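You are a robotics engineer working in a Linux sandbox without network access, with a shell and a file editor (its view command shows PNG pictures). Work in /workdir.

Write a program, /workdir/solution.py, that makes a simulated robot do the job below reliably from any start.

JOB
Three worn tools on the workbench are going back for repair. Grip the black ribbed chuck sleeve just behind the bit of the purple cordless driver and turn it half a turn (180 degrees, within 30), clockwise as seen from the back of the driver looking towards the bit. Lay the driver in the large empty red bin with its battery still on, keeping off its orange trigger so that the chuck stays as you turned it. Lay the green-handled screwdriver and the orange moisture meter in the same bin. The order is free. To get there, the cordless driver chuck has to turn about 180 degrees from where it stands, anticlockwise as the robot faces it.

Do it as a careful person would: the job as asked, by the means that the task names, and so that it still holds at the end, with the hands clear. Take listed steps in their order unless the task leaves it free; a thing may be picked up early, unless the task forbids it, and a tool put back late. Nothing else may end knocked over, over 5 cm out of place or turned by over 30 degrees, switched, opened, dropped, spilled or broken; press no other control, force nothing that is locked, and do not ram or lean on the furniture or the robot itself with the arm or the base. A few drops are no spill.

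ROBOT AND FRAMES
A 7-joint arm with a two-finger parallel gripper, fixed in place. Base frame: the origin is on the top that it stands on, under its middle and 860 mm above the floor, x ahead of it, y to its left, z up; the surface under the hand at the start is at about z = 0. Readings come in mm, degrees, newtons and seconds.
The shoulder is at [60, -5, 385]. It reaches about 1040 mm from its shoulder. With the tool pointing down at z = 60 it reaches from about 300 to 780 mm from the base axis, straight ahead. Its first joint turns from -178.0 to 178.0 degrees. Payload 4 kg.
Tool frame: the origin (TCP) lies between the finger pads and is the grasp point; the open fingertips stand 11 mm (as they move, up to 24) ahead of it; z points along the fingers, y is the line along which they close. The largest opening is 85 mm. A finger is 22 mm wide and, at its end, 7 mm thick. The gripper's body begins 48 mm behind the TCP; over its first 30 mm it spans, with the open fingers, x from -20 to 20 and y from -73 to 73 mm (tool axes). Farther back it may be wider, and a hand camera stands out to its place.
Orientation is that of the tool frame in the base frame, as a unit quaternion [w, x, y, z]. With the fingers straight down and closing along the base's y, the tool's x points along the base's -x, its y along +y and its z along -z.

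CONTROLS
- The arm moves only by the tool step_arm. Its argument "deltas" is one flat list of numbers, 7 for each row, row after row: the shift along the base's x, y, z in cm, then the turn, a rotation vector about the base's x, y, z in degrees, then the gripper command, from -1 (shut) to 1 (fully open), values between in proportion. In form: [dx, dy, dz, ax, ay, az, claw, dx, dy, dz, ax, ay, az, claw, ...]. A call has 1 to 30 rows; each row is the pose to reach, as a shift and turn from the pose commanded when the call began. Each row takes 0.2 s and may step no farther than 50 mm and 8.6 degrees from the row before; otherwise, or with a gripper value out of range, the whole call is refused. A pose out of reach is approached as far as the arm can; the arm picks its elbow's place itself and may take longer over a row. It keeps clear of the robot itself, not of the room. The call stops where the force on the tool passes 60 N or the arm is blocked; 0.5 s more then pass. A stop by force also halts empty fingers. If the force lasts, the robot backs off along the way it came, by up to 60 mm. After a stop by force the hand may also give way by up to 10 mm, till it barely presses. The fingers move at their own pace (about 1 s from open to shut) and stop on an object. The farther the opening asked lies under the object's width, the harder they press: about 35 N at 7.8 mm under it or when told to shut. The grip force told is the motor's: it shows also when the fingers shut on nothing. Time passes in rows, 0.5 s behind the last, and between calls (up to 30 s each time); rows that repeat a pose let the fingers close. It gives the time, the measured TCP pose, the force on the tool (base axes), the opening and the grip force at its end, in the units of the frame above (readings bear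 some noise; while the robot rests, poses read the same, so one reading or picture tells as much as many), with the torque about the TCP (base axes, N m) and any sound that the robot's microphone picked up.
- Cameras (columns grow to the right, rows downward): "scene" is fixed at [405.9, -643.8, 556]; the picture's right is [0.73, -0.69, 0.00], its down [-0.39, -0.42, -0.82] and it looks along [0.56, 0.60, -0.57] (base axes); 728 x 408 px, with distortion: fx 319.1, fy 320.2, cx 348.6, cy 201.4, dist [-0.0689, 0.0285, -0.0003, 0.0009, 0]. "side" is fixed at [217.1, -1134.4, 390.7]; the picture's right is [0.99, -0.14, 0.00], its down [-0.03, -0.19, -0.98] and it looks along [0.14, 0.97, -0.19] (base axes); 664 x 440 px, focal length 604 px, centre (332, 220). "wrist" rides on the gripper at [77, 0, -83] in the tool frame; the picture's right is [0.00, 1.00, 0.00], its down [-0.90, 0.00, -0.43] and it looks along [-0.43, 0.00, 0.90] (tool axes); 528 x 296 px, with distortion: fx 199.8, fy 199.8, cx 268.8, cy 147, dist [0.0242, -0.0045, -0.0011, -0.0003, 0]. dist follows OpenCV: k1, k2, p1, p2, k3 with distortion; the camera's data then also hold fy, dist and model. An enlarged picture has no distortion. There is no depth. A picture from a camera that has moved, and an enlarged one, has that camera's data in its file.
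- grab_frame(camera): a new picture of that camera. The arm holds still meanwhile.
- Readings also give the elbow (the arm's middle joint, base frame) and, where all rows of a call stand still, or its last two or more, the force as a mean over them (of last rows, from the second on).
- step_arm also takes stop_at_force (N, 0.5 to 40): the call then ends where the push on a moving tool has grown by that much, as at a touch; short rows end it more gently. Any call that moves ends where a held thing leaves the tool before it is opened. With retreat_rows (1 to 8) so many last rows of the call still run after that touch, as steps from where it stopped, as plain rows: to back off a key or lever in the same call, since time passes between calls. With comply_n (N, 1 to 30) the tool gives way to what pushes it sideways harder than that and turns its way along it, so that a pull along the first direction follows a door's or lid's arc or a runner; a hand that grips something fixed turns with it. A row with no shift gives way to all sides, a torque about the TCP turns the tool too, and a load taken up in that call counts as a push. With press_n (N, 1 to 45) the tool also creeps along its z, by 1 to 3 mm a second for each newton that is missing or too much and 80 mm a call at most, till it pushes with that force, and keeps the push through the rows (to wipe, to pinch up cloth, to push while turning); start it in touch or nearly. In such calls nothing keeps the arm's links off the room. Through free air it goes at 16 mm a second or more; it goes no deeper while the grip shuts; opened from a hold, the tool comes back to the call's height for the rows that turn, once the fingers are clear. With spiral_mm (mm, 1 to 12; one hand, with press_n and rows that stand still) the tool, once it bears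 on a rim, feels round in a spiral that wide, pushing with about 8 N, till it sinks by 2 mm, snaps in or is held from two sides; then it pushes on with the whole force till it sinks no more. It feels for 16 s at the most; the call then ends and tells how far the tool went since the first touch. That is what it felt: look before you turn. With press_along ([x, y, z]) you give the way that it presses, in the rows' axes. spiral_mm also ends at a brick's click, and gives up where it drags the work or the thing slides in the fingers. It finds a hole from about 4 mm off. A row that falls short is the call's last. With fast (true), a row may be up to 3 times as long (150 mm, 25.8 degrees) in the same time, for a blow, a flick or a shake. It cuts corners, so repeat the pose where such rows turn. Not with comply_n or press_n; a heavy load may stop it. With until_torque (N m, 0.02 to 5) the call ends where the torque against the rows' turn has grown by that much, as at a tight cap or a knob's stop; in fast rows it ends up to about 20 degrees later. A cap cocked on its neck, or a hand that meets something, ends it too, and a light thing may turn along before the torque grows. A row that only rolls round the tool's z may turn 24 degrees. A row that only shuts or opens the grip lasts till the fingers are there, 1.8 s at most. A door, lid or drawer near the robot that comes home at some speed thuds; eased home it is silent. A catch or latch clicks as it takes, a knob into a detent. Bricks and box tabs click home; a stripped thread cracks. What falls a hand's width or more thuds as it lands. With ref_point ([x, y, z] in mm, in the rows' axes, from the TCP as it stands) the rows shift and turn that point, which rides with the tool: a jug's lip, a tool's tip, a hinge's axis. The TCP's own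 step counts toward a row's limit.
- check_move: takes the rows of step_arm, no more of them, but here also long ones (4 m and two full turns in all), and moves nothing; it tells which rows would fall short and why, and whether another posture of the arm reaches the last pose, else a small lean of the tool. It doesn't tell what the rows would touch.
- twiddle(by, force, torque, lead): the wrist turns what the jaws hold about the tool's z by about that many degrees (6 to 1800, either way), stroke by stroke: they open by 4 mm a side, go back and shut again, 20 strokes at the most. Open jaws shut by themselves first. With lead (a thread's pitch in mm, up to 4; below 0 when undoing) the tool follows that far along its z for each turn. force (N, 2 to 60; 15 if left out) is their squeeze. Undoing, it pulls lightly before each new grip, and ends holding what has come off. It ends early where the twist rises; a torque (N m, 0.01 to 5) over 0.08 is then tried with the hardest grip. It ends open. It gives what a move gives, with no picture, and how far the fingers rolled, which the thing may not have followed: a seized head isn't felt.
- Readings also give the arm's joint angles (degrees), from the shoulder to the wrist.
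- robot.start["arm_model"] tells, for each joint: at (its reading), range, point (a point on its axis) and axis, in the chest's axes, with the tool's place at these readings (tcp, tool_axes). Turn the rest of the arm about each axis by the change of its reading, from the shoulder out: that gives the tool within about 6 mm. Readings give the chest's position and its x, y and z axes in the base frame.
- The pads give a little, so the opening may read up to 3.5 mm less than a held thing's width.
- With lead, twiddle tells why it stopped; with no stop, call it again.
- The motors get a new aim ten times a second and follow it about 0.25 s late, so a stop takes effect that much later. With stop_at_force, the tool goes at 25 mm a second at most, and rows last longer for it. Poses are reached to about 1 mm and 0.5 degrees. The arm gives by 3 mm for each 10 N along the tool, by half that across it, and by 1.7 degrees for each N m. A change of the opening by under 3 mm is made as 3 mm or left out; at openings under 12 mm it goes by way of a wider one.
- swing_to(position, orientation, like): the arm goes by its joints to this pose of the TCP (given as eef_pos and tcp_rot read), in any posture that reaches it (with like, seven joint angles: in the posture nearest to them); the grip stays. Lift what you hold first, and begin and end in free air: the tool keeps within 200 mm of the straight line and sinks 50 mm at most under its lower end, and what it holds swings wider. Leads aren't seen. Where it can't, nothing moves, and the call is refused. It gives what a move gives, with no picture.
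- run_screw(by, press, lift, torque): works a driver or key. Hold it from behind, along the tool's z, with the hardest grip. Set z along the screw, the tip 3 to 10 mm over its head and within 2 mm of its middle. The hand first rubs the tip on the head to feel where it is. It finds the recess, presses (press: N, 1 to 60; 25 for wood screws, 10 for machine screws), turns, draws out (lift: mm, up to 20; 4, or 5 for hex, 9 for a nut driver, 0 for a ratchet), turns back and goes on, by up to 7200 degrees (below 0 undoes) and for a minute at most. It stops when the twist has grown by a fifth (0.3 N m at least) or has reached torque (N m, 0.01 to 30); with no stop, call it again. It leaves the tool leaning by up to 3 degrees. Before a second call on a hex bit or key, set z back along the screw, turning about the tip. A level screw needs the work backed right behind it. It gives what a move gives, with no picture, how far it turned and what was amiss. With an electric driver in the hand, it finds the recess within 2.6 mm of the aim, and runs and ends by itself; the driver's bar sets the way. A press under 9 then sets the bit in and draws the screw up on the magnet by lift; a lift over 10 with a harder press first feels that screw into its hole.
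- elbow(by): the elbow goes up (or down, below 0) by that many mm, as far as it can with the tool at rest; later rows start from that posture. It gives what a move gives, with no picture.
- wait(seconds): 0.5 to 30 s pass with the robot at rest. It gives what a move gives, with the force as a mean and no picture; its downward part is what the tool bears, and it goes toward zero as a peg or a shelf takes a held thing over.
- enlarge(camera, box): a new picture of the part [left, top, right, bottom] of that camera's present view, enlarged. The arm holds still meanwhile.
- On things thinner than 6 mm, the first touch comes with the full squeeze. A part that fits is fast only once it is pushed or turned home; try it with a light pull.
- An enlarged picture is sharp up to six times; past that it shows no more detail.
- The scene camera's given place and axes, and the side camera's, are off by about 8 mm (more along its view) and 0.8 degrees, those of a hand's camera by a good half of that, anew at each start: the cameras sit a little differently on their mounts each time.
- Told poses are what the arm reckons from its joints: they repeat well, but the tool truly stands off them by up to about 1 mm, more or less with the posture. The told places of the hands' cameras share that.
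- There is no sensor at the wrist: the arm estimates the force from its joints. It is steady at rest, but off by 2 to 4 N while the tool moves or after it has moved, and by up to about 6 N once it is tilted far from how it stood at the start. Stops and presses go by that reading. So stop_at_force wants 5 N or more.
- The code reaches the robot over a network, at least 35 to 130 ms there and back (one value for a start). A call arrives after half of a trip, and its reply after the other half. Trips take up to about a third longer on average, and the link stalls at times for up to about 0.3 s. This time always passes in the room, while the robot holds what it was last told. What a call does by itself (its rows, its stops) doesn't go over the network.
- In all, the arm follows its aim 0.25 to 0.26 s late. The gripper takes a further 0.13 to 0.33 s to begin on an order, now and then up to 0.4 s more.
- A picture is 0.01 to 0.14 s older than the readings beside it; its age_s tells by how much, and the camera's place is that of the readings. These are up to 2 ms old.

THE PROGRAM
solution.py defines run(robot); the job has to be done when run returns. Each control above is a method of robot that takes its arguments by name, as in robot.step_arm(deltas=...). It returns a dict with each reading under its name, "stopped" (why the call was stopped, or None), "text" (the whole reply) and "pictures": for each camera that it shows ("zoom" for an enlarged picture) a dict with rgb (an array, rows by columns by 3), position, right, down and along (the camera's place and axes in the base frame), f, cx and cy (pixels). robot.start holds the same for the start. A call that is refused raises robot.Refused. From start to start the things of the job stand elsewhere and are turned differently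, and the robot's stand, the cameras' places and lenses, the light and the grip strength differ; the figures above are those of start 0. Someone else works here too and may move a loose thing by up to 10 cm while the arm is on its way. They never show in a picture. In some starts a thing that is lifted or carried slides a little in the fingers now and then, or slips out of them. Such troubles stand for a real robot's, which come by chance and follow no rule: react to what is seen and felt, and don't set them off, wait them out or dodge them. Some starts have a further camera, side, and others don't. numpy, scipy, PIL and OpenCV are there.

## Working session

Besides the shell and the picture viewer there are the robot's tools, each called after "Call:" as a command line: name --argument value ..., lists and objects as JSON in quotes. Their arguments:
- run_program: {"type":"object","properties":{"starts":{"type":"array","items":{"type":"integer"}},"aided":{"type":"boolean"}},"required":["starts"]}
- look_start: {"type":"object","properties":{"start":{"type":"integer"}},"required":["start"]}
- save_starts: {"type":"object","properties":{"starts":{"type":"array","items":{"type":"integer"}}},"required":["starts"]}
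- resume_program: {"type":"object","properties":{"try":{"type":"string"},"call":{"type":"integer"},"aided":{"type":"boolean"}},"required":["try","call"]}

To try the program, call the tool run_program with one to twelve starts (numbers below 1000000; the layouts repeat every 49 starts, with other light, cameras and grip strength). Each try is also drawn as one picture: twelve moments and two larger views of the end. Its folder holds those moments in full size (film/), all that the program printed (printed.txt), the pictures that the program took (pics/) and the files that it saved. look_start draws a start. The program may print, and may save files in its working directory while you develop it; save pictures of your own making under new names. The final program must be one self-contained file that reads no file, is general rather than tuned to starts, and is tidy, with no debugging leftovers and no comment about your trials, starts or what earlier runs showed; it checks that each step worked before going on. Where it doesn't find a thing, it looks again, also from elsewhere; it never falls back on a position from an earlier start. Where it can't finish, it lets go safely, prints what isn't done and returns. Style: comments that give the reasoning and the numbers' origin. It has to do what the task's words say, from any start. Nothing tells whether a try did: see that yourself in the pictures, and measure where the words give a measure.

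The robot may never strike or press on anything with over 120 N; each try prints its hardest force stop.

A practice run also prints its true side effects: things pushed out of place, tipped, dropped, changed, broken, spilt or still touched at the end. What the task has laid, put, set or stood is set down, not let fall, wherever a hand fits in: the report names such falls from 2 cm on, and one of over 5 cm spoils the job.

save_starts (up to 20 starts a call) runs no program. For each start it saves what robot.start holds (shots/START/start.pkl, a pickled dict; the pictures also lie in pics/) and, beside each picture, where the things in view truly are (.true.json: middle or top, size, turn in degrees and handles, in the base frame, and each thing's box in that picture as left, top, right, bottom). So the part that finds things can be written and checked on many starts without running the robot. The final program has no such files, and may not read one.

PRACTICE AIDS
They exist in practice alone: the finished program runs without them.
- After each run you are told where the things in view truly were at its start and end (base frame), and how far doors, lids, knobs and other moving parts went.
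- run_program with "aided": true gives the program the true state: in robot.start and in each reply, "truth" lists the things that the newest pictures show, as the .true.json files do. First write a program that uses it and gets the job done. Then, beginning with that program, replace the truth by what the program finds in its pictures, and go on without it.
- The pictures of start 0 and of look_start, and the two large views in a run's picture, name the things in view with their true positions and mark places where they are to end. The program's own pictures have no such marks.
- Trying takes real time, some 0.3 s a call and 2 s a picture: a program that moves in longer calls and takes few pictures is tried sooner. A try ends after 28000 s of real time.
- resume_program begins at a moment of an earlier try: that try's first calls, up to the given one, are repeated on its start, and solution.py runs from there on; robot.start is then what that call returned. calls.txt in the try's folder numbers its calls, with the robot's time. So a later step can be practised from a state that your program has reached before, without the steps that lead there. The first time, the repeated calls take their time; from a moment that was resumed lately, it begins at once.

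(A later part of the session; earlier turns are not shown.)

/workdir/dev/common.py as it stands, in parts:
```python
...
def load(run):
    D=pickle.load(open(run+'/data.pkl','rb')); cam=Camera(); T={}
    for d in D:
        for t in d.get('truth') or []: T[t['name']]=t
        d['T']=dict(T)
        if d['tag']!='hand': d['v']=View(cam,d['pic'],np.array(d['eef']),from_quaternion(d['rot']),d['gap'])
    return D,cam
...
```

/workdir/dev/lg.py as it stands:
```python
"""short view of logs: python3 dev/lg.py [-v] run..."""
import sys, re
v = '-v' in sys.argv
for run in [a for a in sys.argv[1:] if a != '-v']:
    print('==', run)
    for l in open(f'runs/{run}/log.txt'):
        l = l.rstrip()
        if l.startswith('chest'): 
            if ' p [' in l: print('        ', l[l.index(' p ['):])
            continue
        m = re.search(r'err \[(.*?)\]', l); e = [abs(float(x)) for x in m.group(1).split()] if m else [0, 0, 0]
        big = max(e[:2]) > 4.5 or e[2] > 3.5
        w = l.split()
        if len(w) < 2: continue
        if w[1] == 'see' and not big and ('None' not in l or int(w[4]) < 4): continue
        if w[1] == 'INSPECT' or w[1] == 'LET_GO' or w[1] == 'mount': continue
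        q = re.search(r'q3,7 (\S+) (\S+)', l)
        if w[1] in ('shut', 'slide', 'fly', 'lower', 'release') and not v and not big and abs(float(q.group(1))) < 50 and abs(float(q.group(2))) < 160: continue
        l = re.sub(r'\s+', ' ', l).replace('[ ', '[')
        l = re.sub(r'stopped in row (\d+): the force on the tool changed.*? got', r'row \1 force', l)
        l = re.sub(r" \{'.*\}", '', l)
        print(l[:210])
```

Call:
run_program --starts '[18,19,20,21,22,26,27]' --aided true

```text
start 18: the program ran to its end; ended at 570 s after 203 calls; force stops 0; side effects: none; picture: runs/032_start18/film.png
truly, at the start (base frame, mm): cordless driver chuck middle [587.0, 400.0, 34.0], turned to -0.0 degrees (shut 0.0, open 360.0); cross screwdriver middle [499.0, -15.0, 15.0], turned 25.0 degrees; bad parts bin top [811.0, -13.0, 4.0], turned -94.0 degrees; cordless driver middle [685.0, 467.0, 34.0], turned 180.0 degrees; moisture meter middle [444.0, 222.0, 14.0], turned 172.0 degrees; moisture meter power switch middle [450.0, 262.0, 44.0], turned to -0.0 degrees (shut 0.0, open 50.0); cordless driver direction switch middle [690.0, 354.0, 40.0], turned to 0.0 degrees (shut 0.0, open 50.0); pine block middle [240.0, 170.0, 19.0], turned 1.0 degrees; black screw middle [870.0, 205.0, 102.0], slid to 0.0 (shut 0.0, open 25.0); treated block middle [240.0, 280.0, 19.0], turned 1.0 degrees; cordless driver trigger middle [660.0, 449.0, 34.0], slid to -0.0 (shut 0.0, open 8.0); parts bin middle [811.0, -13.0, 35.0], turned -94.0 degrees; first nail middle [880.0, 275.0, 102.0], slid to 0.0 (shut 0.0, open 25.0)
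truly, at the end (base frame, mm): cordless driver chuck middle [719.0, 25.0, 38.0], turned to 173.0 degrees (shut 0.0, open 360.0); cross screwdriver middle [868.0, 53.0, 19.0], turned 142.0 degrees; bad parts bin top [804.0, -23.0, 4.0], turned -94.0 degrees; cordless driver middle [783.0, -75.0, 38.0], turned 88.0 degrees; moisture meter middle [795.0, 40.0, 18.0], turned -139.0 degrees; cordless driver direction switch middle [670.0, -76.0, 44.0], turned to 0.0 degrees (shut 0.0, open 50.0); cordless driver trigger middle [765.0, -49.0, 38.0], slid to -0.0 (shut 0.0, open 8.0); moisture meter power switch middle [768.0, 70.0, 48.0], turned to -0.0 degrees (shut 0.0, open 50.0); parts bin middle [804.0, -23.0, 35.0], turned -94.0 degrees; battery pack middle [904.0, -84.0, 38.0], turned 88.0 degrees; black screw middle [870.0, 205.0, 102.0], slid to 0.0 (shut 0.0, open 25.0); brass screw middle [930.0, 205.0, 102.0], slid to 0.0 (shut 0.0, open 25.0); first nail middle [880.0, 275.0, 102.0], slid to 0.0 (shut 0.0, open 25.0); second nail middle [960.0, 275.0, 102.0], slid to 0.0 (shut 0.0, open 25.0)
truly, parts that move: cordless driver chuck turns from 0 (shut) to 360 (open) degrees: -0 at the start, -0.4 to 177.3 on the way, 173 at the end; moisture meter power switch turns from 0 (shut) to 50 (open) degrees: -0 at the start, -0 to -0 on the way, -0 at the end; cordless driver direction switch turns from 0 (shut) to 50 (open) degrees: 0 at the start, 0 to 0 on the way, 0 at the end; black screw slides from 0 (shut) to 25 (open) mm: 0 at the start, 0 to 0 on the way, 0 at the end; cordless driver trigger slides from 0 (shut) to 8 (open) mm: -0 at the start, -0 to -0 on the way, -0 at the end; first nail slides from 0 (shut) to 25 (open) mm: 0 at the start, 0 to 0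 on the way, 0 at the end; brass screw slides from 0 (shut) to 25 (open) mm: 0 at the start, 0 to 0 on the way, 0 at the end; zinc screw slides from 0 (shut) to 25 (open) mm: 0 at the start, 0 to 0 on the way, 0 at the end
Done: the chuck is turned and all three tools lie in the bin.

start 19: the program ran to its end; ended at 609 s after 194 calls; force stops 0; side effects: none; picture: runs/032_start19/film.png
truly, at the start (base frame, mm): cordless driver chuck middle [733.0, -168.0, 34.0], turned to -0.0 degrees (shut 0.0, open 360.0); cross screwdriver middle [169.0, -189.0, 15.0], turned 77.0 degrees; bad parts bin top [596.0, -598.0, 4.0], turned 135.0 degrees; cordless driver middle [850.0, -189.0, 34.0], turned 135.0 degrees; moisture meter middle [629.0, -168.0, 14.0], turned -108.0 degrees; battery pack middle [615.0, 92.0, 84.0], turned -45.0 degrees; battery charger plug middle [820.0, 141.0, 200.0], turned -45.0 degrees; moisture meter power switch middle [590.0, -156.0, 44.0], turned to -0.0 degrees (shut 0.0, open 50.0); treated block middle [403.0, -7.0, 19.0], turned -44.0 degrees; battery charger cord middle [780.0, 134.0, 55.0]; switch box middle [361.0, 148.0, 35.0], turned -55.0 degrees; box of wood screws middle [849.0, 42.0, 30.0], turned -47.0 degrees; pine block middle [325.0, -85.0, 19.0], turned -44.0 degrees; square outlet box middle [516.0, 332.0, 20.0], turned -39.0 degrees; duplex receptacle middle [240.0, 28.0, 13.0], turned -40.0 degrees; work light power switch middle [313.0, 321.0, 94.0], turned to -0.0 degrees (shut 0.0, open 50.0)
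truly, at the end (base frame, mm): cordless driver chuck middle [668.0, -588.0, 38.0], turned to 180.8 degrees (shut 0.0, open 360.0); cross screwdriver middle [649.0, -638.0, 19.0], turned 9.0 degrees; bad parts bin top [582.0, -599.0, 4.0], turned 135.0 degrees; cordless driver middle [554.0, -556.0, 38.0], turned -50.0 degrees; moisture meter middle [568.0, -717.0, 18.0], turned -94.0 degrees; cordless driver trigger middle [584.0, -563.0, 38.0], slid to -0.0 (shut 0.0, open 8.0); cordless driver direction switch middle [637.0, -479.0, 44.0], turned to 0.0 degrees (shut 0.0, open 50.0); battery pack middle [457.0, -630.0, 38.0], turned -50.0 degrees; parts bin middle [582.0, -599.0, 35.0], turned 135.0 degrees; moisture meter power switch middle [527.0, -714.0, 48.0], turned to -0.0 degrees (shut 0.0, open 50.0); black screw middle [795.0, -506.0, 102.0], slid to 0.0 (shut 0.0, open 25.0); brass screw middle [838.0, -548.0, 102.0], slid to 0.0 (shut 0.0, open 25.0); first nail middle [852.0, -463.0, 102.0], slid to 0.0 (shut 0.0, open 25.0); zinc screw middle [880.0, -590.0, 102.0], slid to 0.0 (shut 0.0, open 25.0); second nail middle [909.0, -520.0, 102.0], slid to 0.0 (shut 0.0, open 25.0)
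truly, parts that move: cordless driver chuck turns from 0 (shut) to 360 (open) degrees: -0 at the start, -0.5 to 180.8 on the way, 180.8 at the end; moisture meter power switch turns from 0 (shut) to 50 (open) degrees: -0 at the start, -0 to -0 on the way, -0 at the end; work light power switch turns from 0 (shut) to 50 (open) degrees: -0 at the start, -0 to -0 on the way, -0 at the end; cordless driver trigger slides from 0 (shut) to 8 (open) mm: -0 at the start, -0 to -0 on the way, -0 at the end; cordless driver direction switch turns from 0 (shut) to 50 (open) degrees: 0 at the start, 0 to 0 on the way, 0 at the end; black screw slides from 0 (shut) to 25 (open) mm: 0 at the start, 0 to 0 on the way, 0 at the end; first nail slides from 0 (shut) to 25 (open) mm: 0 at the start, 0 to 0 on the way, 0 at the end; brass screw slides from 0 (shut) to 25 (open) mm: 0 at the start, 0 to 0 on the way, 0 at the end
Done: the chuck is turned and all three tools lie in the bin.

start 20: the program ran to its end; ended at 473 s after 168 calls; force stops 0; side effects: none; picture: runs/032_start20/film.png
truly, at the start (base frame, mm): cordless driver chuck middle [587.0, 400.0, 34.0], turned to -0.0 degrees (shut 0.0, open 360.0); cross screwdriver middle [327.0, -20.0, 15.0], turned 153.0 degrees; bad parts bin top [731.0, 17.0, 4.0], turned 77.0 degrees; cordless driver middle [685.0, 467.0, 34.0], turned 180.0 degrees; moisture meter middle [419.0, 293.0, 14.0], turned -7.0 degrees; parts bin middle [731.0, 17.0, 35.0], turned 77.0 degrees; moisture meter power switch middle [414.0, 253.0, 44.0], turned to -0.0 degrees (shut 0.0, open 50.0)
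truly, at the end (base frame, mm): cordless driver chuck middle [631.0, 67.0, 38.0], turned to 177.1 degrees (shut 0.0, open 360.0); cross screwdriver middle [793.0, 44.0, 19.0], turned -56.0 degrees; bad parts bin top [703.0, 6.0, 4.0], turned 78.0 degrees; cordless driver middle [672.0, -44.0, 38.0], turned 76.0 degrees; moisture meter middle [689.0, 75.0, 18.0], turned -172.0 degrees; cordless driver direction switch middle [561.0, -21.0, 44.0], turned to 0.0 degrees (shut 0.0, open 50.0); cordless driver trigger middle [660.0, -16.0, 38.0], slid to -0.0 (shut 0.0, open 8.0); moisture meter power switch middle [683.0, 116.0, 48.0], turned to -0.0 degrees (shut 0.0, open 50.0); parts bin middle [703.0, 6.0, 35.0], turned 78.0 degrees; battery pack middle [789.0, -80.0, 38.0], turned 76.0 degrees; black screw middle [870.0, 205.0, 102.0], slid to 0.0 (shut 0.0, open 25.0); first nail middle [880.0, 275.0, 102.0], slid to 0.0 (shut 0.0, open 25.0)
truly, parts that move: cordless driver chuck turns from 0 (shut) to 360 (open) degrees: -0 at the start, -0.2 to 177.3 on the way, 177.1 at the end; moisture meter power switch turns from 0 (shut) to 50 (open) degrees: -0 at the start, -0 to -0 on the way, -0 at the end; black screw slides from 0 (shut) to 25 (open) mm: 0 at the start, 0 to 0 on the way, 0 at the end; first nail slides from 0 (shut) to 25 (open) mm: 0 at the start, 0 to 0 on the way, 0 at the end; cordless driver direction switch turns from 0 (shut) to 50 (open) degrees: 0 at the start, 0 to 0 on the way, 0 at the end; brass screw slides from 0 (shut) to 25 (open) mm: 0 at the start, 0 to 0 on the way, 0 at the end; zinc screw slides from 0 (shut) to 25 (open) mm: 0 at the start, 0 to 0 on the way, 0 at the end; second nail slides from 0 (shut) to 25 (open) mm: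 0 at the start, 0 to 0 on the way, 0 at the end
Done: the chuck is turned and all three tools lie in the bin.

start 21: the program ran to its end; ended at 560 s after 198 calls; force stops 0; side effects: none; picture: runs/032_start21/film.png
truly, at the start (base frame, mm): cordless driver chuck middle [587.0, 400.0, 34.0], turned to -0.0 degrees (shut 0.0, open 360.0); cross screwdriver middle [439.0, -42.0, 15.0], turned 64.0 degrees; bad parts bin top [795.0, -2.0, 4.0], turned 180.0 degrees; cordless driver middle [685.0, 467.0, 34.0], turned 180.0 degrees; moisture meter middle [535.0, 260.0, 14.0], turned 70.0 degrees; moisture meter power switch middle [573.0, 246.0, 44.0], turned to -0.0 degrees (shut 0.0, open 50.0); parts bin middle [795.0, -2.0, 35.0], turned 180.0 degrees; pine block middle [240.0, 170.0, 19.0], turned 1.0 degrees
truly, at the end (base frame, mm): cordless driver chuck middle [831.0, 66.0, 38.0], turned to 180.4 degrees (shut 0.0, open 360.0); cross screwdriver middle [838.0, -100.0, 19.0], turned -134.0 degrees; bad parts bin top [787.0, -13.0, 4.0], turned -179.0 degrees; cordless driver middle [731.0, 2.0, 38.0], turned -2.0 degrees; moisture meter middle [853.0, 16.0, 18.0], turned 110.0 degrees; cordless driver trigger middle [757.0, 20.0, 38.0], slid to -0.0 (shut 0.0, open 8.0); battery pack middle [722.0, -119.0, 38.0], turned -2.0 degrees; cordless driver direction switch middle [730.0, 115.0, 44.0], turned to 0.0 degrees (shut 0.0, open 50.0); parts bin middle [787.0, -13.0, 35.0], turned -179.0 degrees; moisture meter power switch middle [892.0, 30.0, 48.0], turned to -0.0 degrees (shut 0.0, open 50.0); black screw middle [870.0, 205.0, 102.0], slid to 0.0 (shut 0.0, open 25.0); brass screw middle [930.0, 205.0, 102.0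], slid to 0.0 (shut 0.0, open 25.0); first nail middle [880.0, 275.0, 102.0], slid to 0.0 (shut 0.0, open 25.0); zinc screw middle [990.0, 205.0, 102.0], slid to 0.0 (shut 0.0, open 25.0); second nail middle [960.0, 275.0, 102.0], slid to 0.0 (shut 0.0, open 25.0)
truly, parts that move: cordless driver chuck turns from 0 (shut) to 360 (open) degrees: -0 at the start, -0.7 to 180.4 on the way, 180.4 at the end; moisture meter power switch turns from 0 (shut) to 50 (open) degrees: -0 at the start, -0 to -0 on the way, -0 at the end; black screw slides from 0 (shut) to 25 (open) mm: 0 at the start, 0 to 0 on the way, 0 at the end; brass screw slides from 0 (shut) to 25 (open) mm: 0 at the start, 0 to 0 on the way, 0 at the end; first nail slides from 0 (shut) to 25 (open) mm: 0 at the start, 0 to 0 on the way, 0 at the end; zinc screw slides from 0 (shut) to 25 (open) mm: 0 at the start, 0 to 0 on the way, 0 at the end; second nail slides from 0 (shut) to 25 (open) mm: 0 at the start, 0 to 0 on the way, 0 at the end; third nail slides from 0 (shut) to 25 (open) mm: 0 at the start, 0 to 0 on the way, 0 at the end
Looking again: the meter does not show under the hand as it should.
Done: the chuck is turned and all three tools lie in the bin.

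start 22: the program ran to its end; ended at 624 s after 254 calls; force stops 0; side effects: none; picture: runs/032_start22/film.png
truly, at the start (base frame, mm): cordless driver chuck middle [587.0, 400.0, 34.0], turned to -0.0 degrees (shut 0.0, open 360.0); cross screwdriver middle [440.0, 13.0, 15.0], turned -9.0 degrees; bad parts bin top [741.0, -11.0, 4.0], turned -176.0 degrees; cordless driver middle [685.0, 467.0, 34.0], turned 180.0 degrees; moisture meter middle [491.0, 327.0, 14.0], turned 106.0 degrees; battery pack middle [320.0, 500.0, 84.0], turned 0.0 degrees; switch box middle [100.0, 360.0, 35.0], turned -10.0 degrees; treated block middle [240.0, 280.0, 19.0], turned 1.0 degrees; work light power switch middle [-55.0, 448.0, 94.0], turned to -0.0 degrees (shut 0.0, open 50.0); battery charger plug middle [430.0, 680.0, 200.0], turned 0.0 degrees; square outlet box middle [80.0, 600.0, 20.0], turned 6.0 degrees; pine block middle [240.0, 170.0, 19.0], turned 1.0 degrees; duplex receptacle middle [100.0, 190.0, 13.0], turned 5.0 degrees; battery charger cord middle [407.0, 647.0, 55.0]; moisture meter power switch middle [530.0, 338.0, 44.0], turned to -0.0 degrees (shut 0.0, open 50.0); work light middle [-130.0, 520.0, 107.0], turned -15.0 degrees
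truly, at the end (base frame, mm): cordless driver chuck middle [780.0, 56.0, 38.0], turned to 179.0 degrees (shut 0.0, open 360.0); cross screwdriver middle [786.0, -113.0, 19.0], turned -133.0 degrees; bad parts bin top [734.0, -24.0, 4.0], turned -179.0 degrees; cordless driver middle [679.0, -7.0, 38.0], turned -2.0 degrees; moisture meter middle [799.0, 7.0, 18.0], turned 111.0 degrees; cordless driver trigger middle [705.0, 10.0, 38.0], slid to -0.0 (shut 0.0, open 8.0); battery pack middle [669.0, -128.0, 38.0], turned -2.0 degrees; cordless driver direction switch middle [678.0, 106.0, 44.0], turned to 0.0 degrees (shut 0.0, open 50.0); parts bin middle [734.0, -24.0, 35.0], turned -179.0 degrees; moisture meter power switch middle [837.0, 21.0, 48.0], turned to -0.0 degrees (shut 0.0, open 50.0); black screw middle [870.0, 205.0, 102.0], slid to 0.0 (shut 0.0, open 25.0); brass screw middle [930.0, 205.0, 102.0], slid to 0.0 (shut 0.0, open 25.0); first nail middle [880.0, 275.0, 102.0], slid to 0.0 (shut 0.0, open 25.0)
truly, parts that move: cordless driver chuck turns from 0 (shut) to 360 (open) degrees: -0 at the start, -0 to 179 on the way, 179 at the end; work light power switch turns from 0 (shut) to 50 (open) degrees: -0 at the start, -0 to -0 on the way, -0 at the end; moisture meter power switch turns from 0 (shut) to 50 (open) degrees: -0 at the start, -0 to -0 on the way, -0 at the end; cordless driver direction switch turns from 0 (shut) to 50 (open) degrees: 0 at the start, 0 to 0 on the way, 0 at the end; cordless driver trigger slides from 0 (shut) to 8 (open) mm: -0 at the start, -0 to -0 on the way, -0 at the end; first nail slides from 0 (shut) to 25 (open) mm: 0 at the start, 0 to 0 on the way, 0 at the end; black screw slides from 0 (shut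) to 25 (open) mm: 0 at the start, 0 to 0 on the way, 0 at the end; brass screw slides from 0 (shut) to 25 (open) mm: 0 at the start, 0 to 0 on the way, 0 at the end
Looking again: the screwdriver does not show under the hand as it should.
Looking again: the arm stopped at [364. -56. 107.]: stopped in row 6: the held thing left the tool; the commanded pose is now the measured one.
Done: the chuck is turned and all three tools lie in the bin.

start 26: the program ran to its end; ended at 654 s after 250 calls; force stops 0; side effects: none; picture: runs/032_start26/film.png
truly, at the start (base frame, mm): cordless driver chuck middle [587.0, 400.0, 34.0], turned to -0.0 degrees (shut 0.0, open 360.0); cross screwdriver middle [488.0, -57.0, 15.0], turned -64.0 degrees; bad parts bin top [833.0, 9.0, 4.0], turned 77.0 degrees; cordless driver middle [685.0, 467.0, 34.0], turned 180.0 degrees; moisture meter middle [536.0, 170.0, 14.0], turned -73.0 degrees
truly, at the end (base frame, mm): cordless driver chuck middle [748.0, 67.0, 38.0], turned to 179.8 degrees (shut 0.0, open 360.0); cross screwdriver middle [898.0, 71.0, 19.0], turned 134.0 degrees; bad parts bin top [825.0, 4.0, 4.0], turned 78.0 degrees; cordless driver middle [798.0, -40.0, 38.0], turned 80.0 degrees; moisture meter middle [824.0, 68.0, 18.0], turned -148.0 degrees; cordless driver direction switch middle [686.0, -27.0, 44.0], turned to 0.0 degrees (shut 0.0, open 50.0); cordless driver trigger middle [784.0, -13.0, 38.0], slid to -0.0 (shut 0.0, open 8.0); moisture meter power switch middle [803.0, 103.0, 48.0], turned to -0.0 degrees (shut 0.0, open 50.0); parts bin middle [825.0, 4.0, 35.0], turned 78.0 degrees; black screw middle [870.0, 205.0, 102.0], slid to 0.0 (shut 0.0, open 25.0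); battery pack middle [917.0, -65.0, 38.0], turned 80.0 degrees; brass screw middle [930.0, 205.0, 102.0], slid to 0.0 (shut 0.0, open 25.0); first nail middle [880.0, 275.0, 102.0], slid to 0.0 (shut 0.0, open 25.0); zinc screw middle [990.0, 205.0, 102.0], slid to 0.0 (shut 0.0, open 25.0); second nail middle [960.0, 275.0, 102.0], slid to 0.0 (shut 0.0, open 25.0)
truly, parts that move: cordless driver chuck turns from 0 (shut) to 360 (open) degrees: -0 at the start, -0.6 to 180.2 on the way, 179.8 at the end; moisture meter power switch turns from 0 (shut) to 50 (open) degrees: -0 at the start, -0 to -0 on the way, -0 at the end; black screw slides from 0 (shut) to 25 (open) mm: 0 at the start, 0 to 0 on the way, 0 at the end; first nail slides from 0 (shut) to 25 (open) mm: 0 at the start, 0 to 0 on the way, 0 at the end; brass screw slides from 0 (shut) to 25 (open) mm: 0 at the start, 0 to 0 on the way, 0 at the end; cordless driver direction switch turns from 0 (shut) to 50 (open) degrees: 0 at the start, 0 to 0 on the way, 0 at the end; zinc screw slides from 0 (shut) to 25 (open) mm: 0 at the start, 0 to 0 on the way, 0 at the end; second nail slides from 0 (shut) to 25 (open) mm: 0 at the start, 0 to 0 on the way, 0 at the end
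Looking again: the screwdriver does not show under the hand as it should.
Done: the chuck is turned and all three tools lie in the bin.

start 27: the program ran to its end; ended at 426 s after 150 calls; force stops 0; side effects: none; picture: runs/032_start27/film.png
truly, at the start (base frame, mm): cordless driver chuck middle [537.0, 400.0, 34.0], turned to -0.0 degrees (shut 0.0, open 360.0); cross screwdriver middle [340.0, 51.0, 15.0], turned -14.0 degrees; bad parts bin top [690.0, -10.0, 4.0], turned -102.0 degrees; cordless driver middle [635.0, 467.0, 34.0], turned 180.0 degrees; moisture meter middle [485.0, 273.0, 14.0], turned 89.0 degrees; moisture meter power switch middle [525.0, 272.0, 44.0], turned to -0.0 degrees (shut 0.0, open 50.0); cordless driver direction switch middle [640.0, 354.0, 40.0], turned to 0.0 degrees (shut 0.0, open 50.0); cordless driver trigger middle [610.0, 449.0, 34.0], slid to -0.0 (shut 0.0, open 8.0); battery pack middle [270.0, 500.0, 84.0], turned 0.0 degrees; black screw middle [820.0, 205.0, 102.0], slid to 0.0 (shut 0.0, open 25.0); first nail middle [830.0, 275.0, 102.0], slid to 0.0 (shut 0.0, open 25.0); treated block middle [190.0, 280.0, 19.0], turned 1.0 degrees; pine block middle [190.0, 170.0, 19.0], turned 1.0 degrees; battery charger plug middle [380.0, 680.0, 200.0], turned 0.0 degrees
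truly, at the end (base frame, mm): cordless driver chuck middle [612.0, 54.0, 38.0], turned to 178.9 degrees (shut 0.0, open 360.0); cross screwdriver middle [764.0, 56.0, 19.0], turned 134.0 degrees; bad parts bin top [690.0, -10.0, 4.0], turned -102.0 degrees; cordless driver middle [662.0, -54.0, 38.0], turned 80.0 degrees; moisture meter middle [690.0, 53.0, 18.0], turned -149.0 degrees; cordless driver direction switch middle [550.0, -40.0, 44.0], turned to 0.0 degrees (shut 0.0, open 50.0); cordless driver trigger middle [648.0, -27.0, 38.0], slid to -0.0 (shut 0.0, open 8.0); moisture meter power switch middle [669.0, 88.0, 48.0], turned to -0.0 degrees (shut 0.0, open 50.0); parts bin middle [690.0, -10.0, 35.0], turned -102.0 degrees; battery pack middle [781.0, -80.0, 38.0], turned 80.0 degrees; black screw middle [820.0, 205.0, 102.0], slid to 0.0 (shut 0.0, open 25.0); brass screw middle [880.0, 205.0, 102.0], slid to 0.0 (shut 0.0, open 25.0); first nail middle [830.0, 275.0, 102.0], slid to 0.0 (shut 0.0, open 25.0)
truly, parts that move: cordless driver chuck turns from 0 (shut) to 360 (open) degrees: -0 at the start, -0.7 to 178.9 on the way, 178.9 at the end; moisture meter power switch turns from 0 (shut) to 50 (open) degrees: -0 at the start, -0 to -0 on the way, -0 at the end; cordless driver direction switch turns from 0 (shut) to 50 (open) degrees: 0 at the start, 0 to 0 on the way, 0 at the end; cordless driver trigger slides from 0 (shut) to 8 (open) mm: -0 at the start, -0 to -0 on the way, -0 at the end; black screw slides from 0 (shut) to 25 (open) mm: 0 at the start, 0 to 0 on the way, 0 at the end; first nail slides from 0 (shut) to 25 (open) mm: 0 at the start, 0 to 0 on the way, 0 at the end; brass screw slides from 0 (shut) to 25 (open)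 mm: 0 at the start, 0 to 0 on the way, 0 at the end; second nail slides from 0 (shut) to 25 (open) mm: 0 at the start, 0 to 0 on the way, 0 at the end
Done: the chuck is turned and all three tools lie in the bin.
```

```bash
cd /workdir && cp -r src dev/src_bak_032 && for s in 18 19 20 21 22 26 27; do python3 dev/lg.py 032_start$s | grep -E '==|stop:|TROUBLE|SLID|HEARD|score -|score [0-5] |END' | cut -c1-170; done; sed -n 1,19p src/a_geometry.py; cat src/e_map.py
```

```text
== 032_start18
 250 stop: row 6 force p [684.3, 27.9, 31.8] F [2.3, -1.8, 2.1] q [-3.2, 68.1, -12.3, 63.7, 14.7, 49.5, -60.6] gap 56.0
 569 END turned 179.89709317154194 true 173.0 home [812.7 -12.5 86.3] cpu 48
== 032_start19
 609 END turned 180.1784547261858 true 180.8 home [596.8 -597.6 134.7] cpu 54
== 032_start20
 473 END turned 180.05445396250093 true 177.1 home [730.6 15.2 77.1] cpu 49
== 032_start21
 194 TROUBLE the meter does not show under the hand as it should
 560 END turned 180.60313185246952 true 180.4 home [795. 0.9 -180. ] cpu 49
== 032_start22
 124 TROUBLE the screwdriver does not show under the hand as it should
 228 stop: stopped in row 6: the held thing left the tool; the commanded pose is now the measured one p [364.4, -56.3, 106.6] F [0.0, -0.4, -0.3] q [9.4, 43.6, 30.4, 120.
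 228 TROUBLE the arm stopped at [364. -56. 107.]: stopped in row 6: the held thing left the tool; the commanded pose is now the measured one
 624 END turned 180.25182524888345 true 179.0 home [737.8 -11.2 -176. ] cpu 57
== 032_start26
 238 TROUBLE the screwdriver does not show under the hand as it should
 654 END turned 179.91539757846724 true 179.8 home [832.3 8.2 -103.2] cpu 54
== 032_start27
 426 END turned 180.52320151036886 true 178.9 home None cpu 47
import collections
import contextlib
import copy
import functools
import itertools

import cv2
import numpy as np
from scipy import ndimage
from scipy.optimize import least_squares
from scipy.spatial import ConvexHull
from scipy.spatial.transform import Rotation

# Lengths are in mm, angles in degrees, forces in N.  A "pose" of a thing is (x, y, yaw) in the base
# frame, followed by (height, pitch, roll) where it need not lie flat on the bench.  A pose of the
# tool is a TCP position p and a rotation matrix R.
X, Y, Z = np.eye(3)




# ------------------------------------------------------------------------------------------
# Learning the light, the camera's mount and the rest of the bench from overlapping pictures
# ------------------------------------------------------------------------------------------

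def learn_wood(camera, views):
    """The bench is the commonest warm but pale colour in the pictures."""
    colours = np.vstack([view.log_colour()[view.usable()][::7] for view in views])
    _, red, blue = colours.T
    warm = colours[(red - blue > 0.15) & (red < 0.35) & (blue < 0)]
    if len(warm) < 200:
        return
    wood = np.median(warm, 0)
    for _ in range(5):
        wood = np.median(warm[np.hypot(*(warm - wood)[:, 1:].T) < 0.1], 0)
    camera.wood = wood
    for view in views:
        view.forget()


def calibrate(camera, views):
    """Find the mount's error as the one under which the wood's grain, laid on z = 0, falls on
    itself in all pictures.  Coarse grain first, for a wide catch, then the fine grain."""
    spread = np.array([3, 3, 3, 0.3, 0.3, 0.3])          # the mount's stated error, per axis
    ground = grid_around(views, 450, 5)
    light, wood = [], []
    for view in views:
        colour = view.log_colour(1.0) - camera.wood
        plain = (np.hypot(colour[..., 1], colour[..., 2]) < 0.13) & (abs(colour[..., 0]) < 0.6)
        wood.append(cv2.erode((plain & view.usable()).astype(np.float32), np.ones((7, 7))))
        light.append(colour[..., 0].astype(np.float32))
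    mount = np.zeros(6)
    for blur in (2.5, 1.0):
        camera.set_mount(mount)
        grain = [masked_blur(a, w, blur) - masked_blur(a, w, 3 * blur) for a, w in zip(light, wood)]
        shown = np.array([view.sample(cv2.erode(w, np.ones((5, 5))), ground) > 0.99
                          for view, w in zip(views, wood)])
        shared = shown.sum(0) >= 2
        points, shown = ground[shared], shown[:, shared]
        if len(points) < 1000:
            return

        def mismatch(values):
            camera.set_mount(values)
            seen = np.array([ndimage.map_coordinates(g, view.project(points).T[::-1], order=1)
                             for view, g in zip(views, grain)])
            return (seen - (seen * shown).sum(0) / shown.sum(0))[shown]

        scale = 1.5 * np.median(abs(mismatch(mount)))

        def residuals(values):
            return np.r_[mismatch(values) / scale, values / spread]

        def slopes(values):
            return np.array([(residuals(values + step) - residuals(values - step)) / (2 * step.sum())
                             for step in np.diag(spread / 6)]).T

        mount = least_squares(residuals, mount, slopes, loss="cauchy", f_scale=2,
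                              x_scale=spread, max_nfev=12).x
    camera.set_mount(np.clip(mount, -4 * spread, 4 * spread))
    for view in views:
        view.forget()


def masked_blur(image, mask, sigma):
    return cv2.GaussianBlur(image * mask, (0, 0), sigma) / (cv2.GaussianBlur(mask, (0, 0), sigma) + 1e-6)


def grid_around(views, margin, cell):
    """Points of the plane z = 0 around the cameras' places, as rows (y) by columns (x) by 3."""
    places = np.array([view.place[:2] for view in views])
    low, high = places.min(0) - margin, places.max(0) + margin
    x, y = np.meshgrid(np.arange(low[0], high[0], cell), np.arange(low[1], high[1], cell))
    return np.dstack([x, y, np.zeros_like(x)])


# Heights tried for each pixel: the floor and shelves under the bench, its top, and things on it.
HEIGHTS = np.r_[-860, -650, -400, -200, 0:64:8, 64:140:10, 150:330:25].astype(np.float32)
TOP = 4


def pixel_heights(views, features, index):
    """The height of what every second pixel of one picture shows: the one at which the
    neighbouring pictures look the same there."""
    view, own = views[index], features[index][::2, ::2]
    pixels = 2 * np.dstack(np.meshgrid(np.arange(own.shape[1]), np.arange(own.shape[0])))
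    apart = np.array([np.linalg.norm(other.place - view.place) for other in views])
    neighbours = [k for k in np.argsort(apart) if apart[k] > 60][:6]
    cost = []
    for height in HEIGHTS:
        points, errors = view.on_plane(pixels, height).astype(np.float32), []
        for k in neighbours:
            other = views[k].sample(features[k], points)
            both = ((other[..., 3] > 0.99) & (own[..., 3] > 0.99)).astype(np.float32)
            weight = cv2.blur(both, (5, 5)) + 1e-6
            change = (other - own)[..., :3] * both[..., None]
            change[..., 0] -= 0.85 * cv2.blur(change[..., 0], (5, 5)) / weight * both    # gloss differs
            error = cv2.blur(np.minimum(abs(change).sum(2), 0.2), (5, 5)) / weight
            errors.append(np.where((weight > 0.5) & (both > 0), error, np.nan))
        best = np.sort(errors, 0)[:3]                    # the others may have the spot hidden
        count = np.isfinite(best).sum(0)
        cost.append(np.where(count > 0, np.nansum(best, 0) / np.maximum(count, 1), np.nan))
    cost = np.array(cost, np.float32)
    light, red, blue = own[..., 0], own[..., 1] / 1.5, own[..., 2] / 1.5
    cool, rosy = 0.88 * blue - 0.48 * red, 0.88 * red + 0.48 * blue
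    wood = (abs(rosy) < 0.06) & (abs(cool) < 0.1)
    concrete = (abs(rosy) < 0.06) & (cool > 0.1) & (cool < 0.3) & (light > -0.5)
    compared = np.isfinite(cost)
    usual = cost[TOP][wood & compared[TOP]]
    cost = np.minimum(np.nan_to_num(cost / (np.median(usual) if usual.size else 0.02), nan=5), 5)
    cost = np.where(compared, cost, np.median(cost, 0))
    # Where the grain says little, colour does: wood is likely the top, concrete the floor.
    cost[:TOP] += np.where(concrete, -0.3, np.where(wood, 0.3, 2))
    cost[TOP] += np.where(wood, -0.15, 1)
    cost[TOP:] += 0.001 * HEIGHTS[TOP:, None, None]
    return np.where(compared[TOP], HEIGHTS[smoothest(cost)], np.nan).astype(np.float32)


def smoothest(cost, step=0.25, jump=1.2):
    """Semi-global matching: the cheapest label per pixel when changing labels costs too."""
    total = np.zeros_like(cost)
    for axis, way in itertools.product((1, 2), (1, -1)):
        lines, sums = (np.moveaxis(a, axis, 0)[::way] for a in (cost, total))
        run = np.zeros_like(lines[0])
        for line, out in zip(lines, sums):
            run -= run.min(0)
            best = np.minimum(run, jump)
            best[1:] = np.minimum(best[1:], run[:-1] + step)
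            best[:-1] = np.minimum(best[:-1], run[1:] + step)
            run = line + best
            out += run
    return total.argmin(0)


CELL = 5


class Bench:
    """A map of all that is not part of the job: its height, and the bench's front edge."""

    def __init__(self, views, poses):
        features, covered = [], []
        for view in views:
            things = np.zeros(view.in_frame.shape, np.uint8)
            for name, pose in poses.items():
                label, window, _ = draw(view, name, pose)
                things[window] |= label
            things = cv2.dilate(things, np.ones((9, 9), np.uint8)) > 0
            colour = (view.log_colour(1.0) - view.camera.wood) * (1, 1.5, 1.5)
            features.append(np.dstack([colour, view.usable() & ~things]).astype(np.float32))
            covered.append((things & view.usable())[::2, ::2].astype(np.float32))
        surfaces = [pixel_heights(views, features, k) for k in range(len(views))]
        ground = grid_around(views, 450, CELL)

        def seen(images, level, outside):
            return np.array([cv2.remap(image, (view.project(ground + level * Z) / 2).astype(np.float32), None,
                                       cv2.INTER_NEAREST, borderValue=outside) for view, image in zip(views, images)])

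        # Each picture votes on each point of a column: seen through, on a surface, or behind one.
        # Behind a thing of the job the bench is taken as bare unless another picture objects.
        levels = np.r_[10:140:6, 150:330:25]
        clear, solid = [], []
        for level in levels:
            above = seen(surfaces, level, np.nan) - level
            through = (above < 0).sum(0) + 0.2 * seen(covered, level, 0).sum(0)
            on, behind = ((above >= 0) & (above < 30)).sum(0), (above >= 30).sum(0)
            clear.append((through > 0) & (through >= on + 0.4 * behind))
            solid.append((on >= 2) & (on > 2 * through))
        clear = np.array(clear)
        clear[:-1] &= clear[1:]
        tops = np.r_[0, levels[1:]]
        height = np.maximum(tops[np.where(clear.any(0), clear.argmax(0), -1)],
                            np.where(solid, tops[:, None, None], 0).max(0) * ~clear[0])
        # Nails and the like are too thin to be seen, so tall things count as a fifth taller.
        height = cv2.medianBlur(np.where(height > 60, 1.2 * height, height).astype(np.float32), 3)
        # Low specks of under 15 cm2 are mismatches, in the shadow of a thing or at the bench's edge.
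        _, labels, stats, _ = cv2.connectedComponentsWithStats((height > 0).astype(np.uint8))
        height[(stats[labels, cv2.CC_STAT_AREA] * CELL ** 2 < 1500) & (height < 45)] = 0
        self.low, self.height = ground[0, 0], height
        on_top = seen(surfaces, 0, np.nan)
        past_it = np.sign((on_top < 0).sum(0) - (on_top == 0).sum(0)) * (height == 0)
        self.outward, self.edge = front_edge(ground, past_it)

    def inland(self, points):
        """How far each point lies behind the front edge."""
        return self.edge - np.asarray(points)[..., :2] @ self.outward


def front_edge(points, votes):
    """The straight line that best parts the points where one sees past the bench (vote 1) from
    those on its top (-1), as its outward normal and its distance from the origin."""
    points, votes = points[votes != 0][::3, :2], votes[votes != 0][::3]
    best = 0, X[:2], np.inf
    for way in range(360):
        outward = heading(way)[:2]
        along = points @ outward
        order = np.argsort(-along)
        sums = np.cumsum(votes[order])
        if sums.max() > best[0]:
            best = sums.max(), outward, along[order[sums.argmax()]]
    return best[1:]
```

```bash
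cd /workdir && grep -h "does not show\|no longer where" runs/0[23]*/log.txt | awk '{print $4}' | sort | uniq -c; awk 'length>120{print FILENAME": "FNR": "length}' src/*.py; python3 -m pyflakes --version; python3 -m pylint --version; grep -h "^chest\|chest position" runs/032*/log.txt | head -3; python3 - <<'EOF'
import pickle,glob
for f in sorted(glob.glob('shots/*/start.pkl'))[:40:6]:
    d=pickle.load(open(f,'rb')); print(f,d.get('chest position'),d['arm_model']['joints'][0]['point'] if 'joints' in d['arm_model'] else list(d['arm_model'])[:3], d['eef_pos'])
EOF
```

```text
     21 bin
      8 meter
      7 screwdriver
src/g_room.py: 121: 121
src/i_job.py: 552: 124
shots/0/start.pkl [-0.1, -0.1, 384.6] ['at', 'range', 'point'] [434.1, 168.6, 296.7]
shots/14/start.pkl [0.2, 0.1, 384.9] ['at', 'range', 'point'] [535.9, 91.6, 319.0]
shots/2/start.pkl [-0.1, 0.0, 384.8] ['at', 'range', 'point'] [543.2, -15.4, 348.3]
shots/25/start.pkl [0.0, 0.0, 384.7] ['at', 'range', 'point'] [288.7, -322.4, 330.8]
shots/30/start.pkl [0.2, -0.0, 384.9] ['at', 'range', 'point'] [311.7, 282.8, 333.6]
shots/36/start.pkl [-0.1, 0.0, 384.8] ['at', 'range', 'point'] [537.4, 84.0, 321.8]
shots/6/start.pkl [-0.0, -0.1, 384.7] ['at', 'range', 'point'] [449.5, 96.4, 356.1]
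python3.13: No module named pyflakes
python3.13: No module named pylint
```

```bash
cd /workdir && ls src dev && wc -l src/*.py && cat dev/mk.sh
```

```text
dev:
base.py
bench10.pkl
bench24.pkl
bench33.pkl
bench37.pkl
bench7.pkl
bench9.pkl
calib.pkl
cls.pkl
common.py
e1.py
e2.py
e3.py
e4.py
e5.py
e6.py
ed.py
h1.py
h2.py
h3.py
inhand.pkl
k1.py
lay.py
lg.py
m1.png
m2.png
mk.sh
mont.py
o1.txt
o2.txt
p1.py
p10.py
p2.py
p3.py
p4.py
p5.py
p6.py
p7.py
p8.py
p9.py
pack.py
q1.py
q2.py
q3.py
q4.py
q5.py
q6.py
r1.py
r2.py
r3.py
r4.py
r5.py
r6.py
sab1.py
sim.py
smk.sh
src_bak_027
src_bak_032
t1.py
t2.py
t3.py
t4.py
t5.py
tq.py
v1.py
v2.py
wrap.py
x1.py
x2.py
x3.py
x4.py
xlib.py
xmk.sh

src:
a_geometry.py
b_view.py
c_models.py
d_fit.py
e_map.py
f_arm.py
g_room.py
h_plan.py
i_job.py
  142 src/a_geometry.py
  119 src/b_view.py
   45 src/c_models.py
  222 src/d_fit.py
  202 src/e_map.py
  196 src/f_arm.py
  122 src/g_room.py
  398 src/h_plan.py
  552 src/i_job.py
 1998 total
#!/bin/bash
cd /workdir; if [ "$1" = final ]; then cat src/0_head.py src/[a-z]_*.py > solution.py; else cat src/[a-z]_*.py dev/wrap.py > solution.py; fi; python3 -m py_compile solution.py && rm -rf __pycache__ && wc -l solution.py
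```

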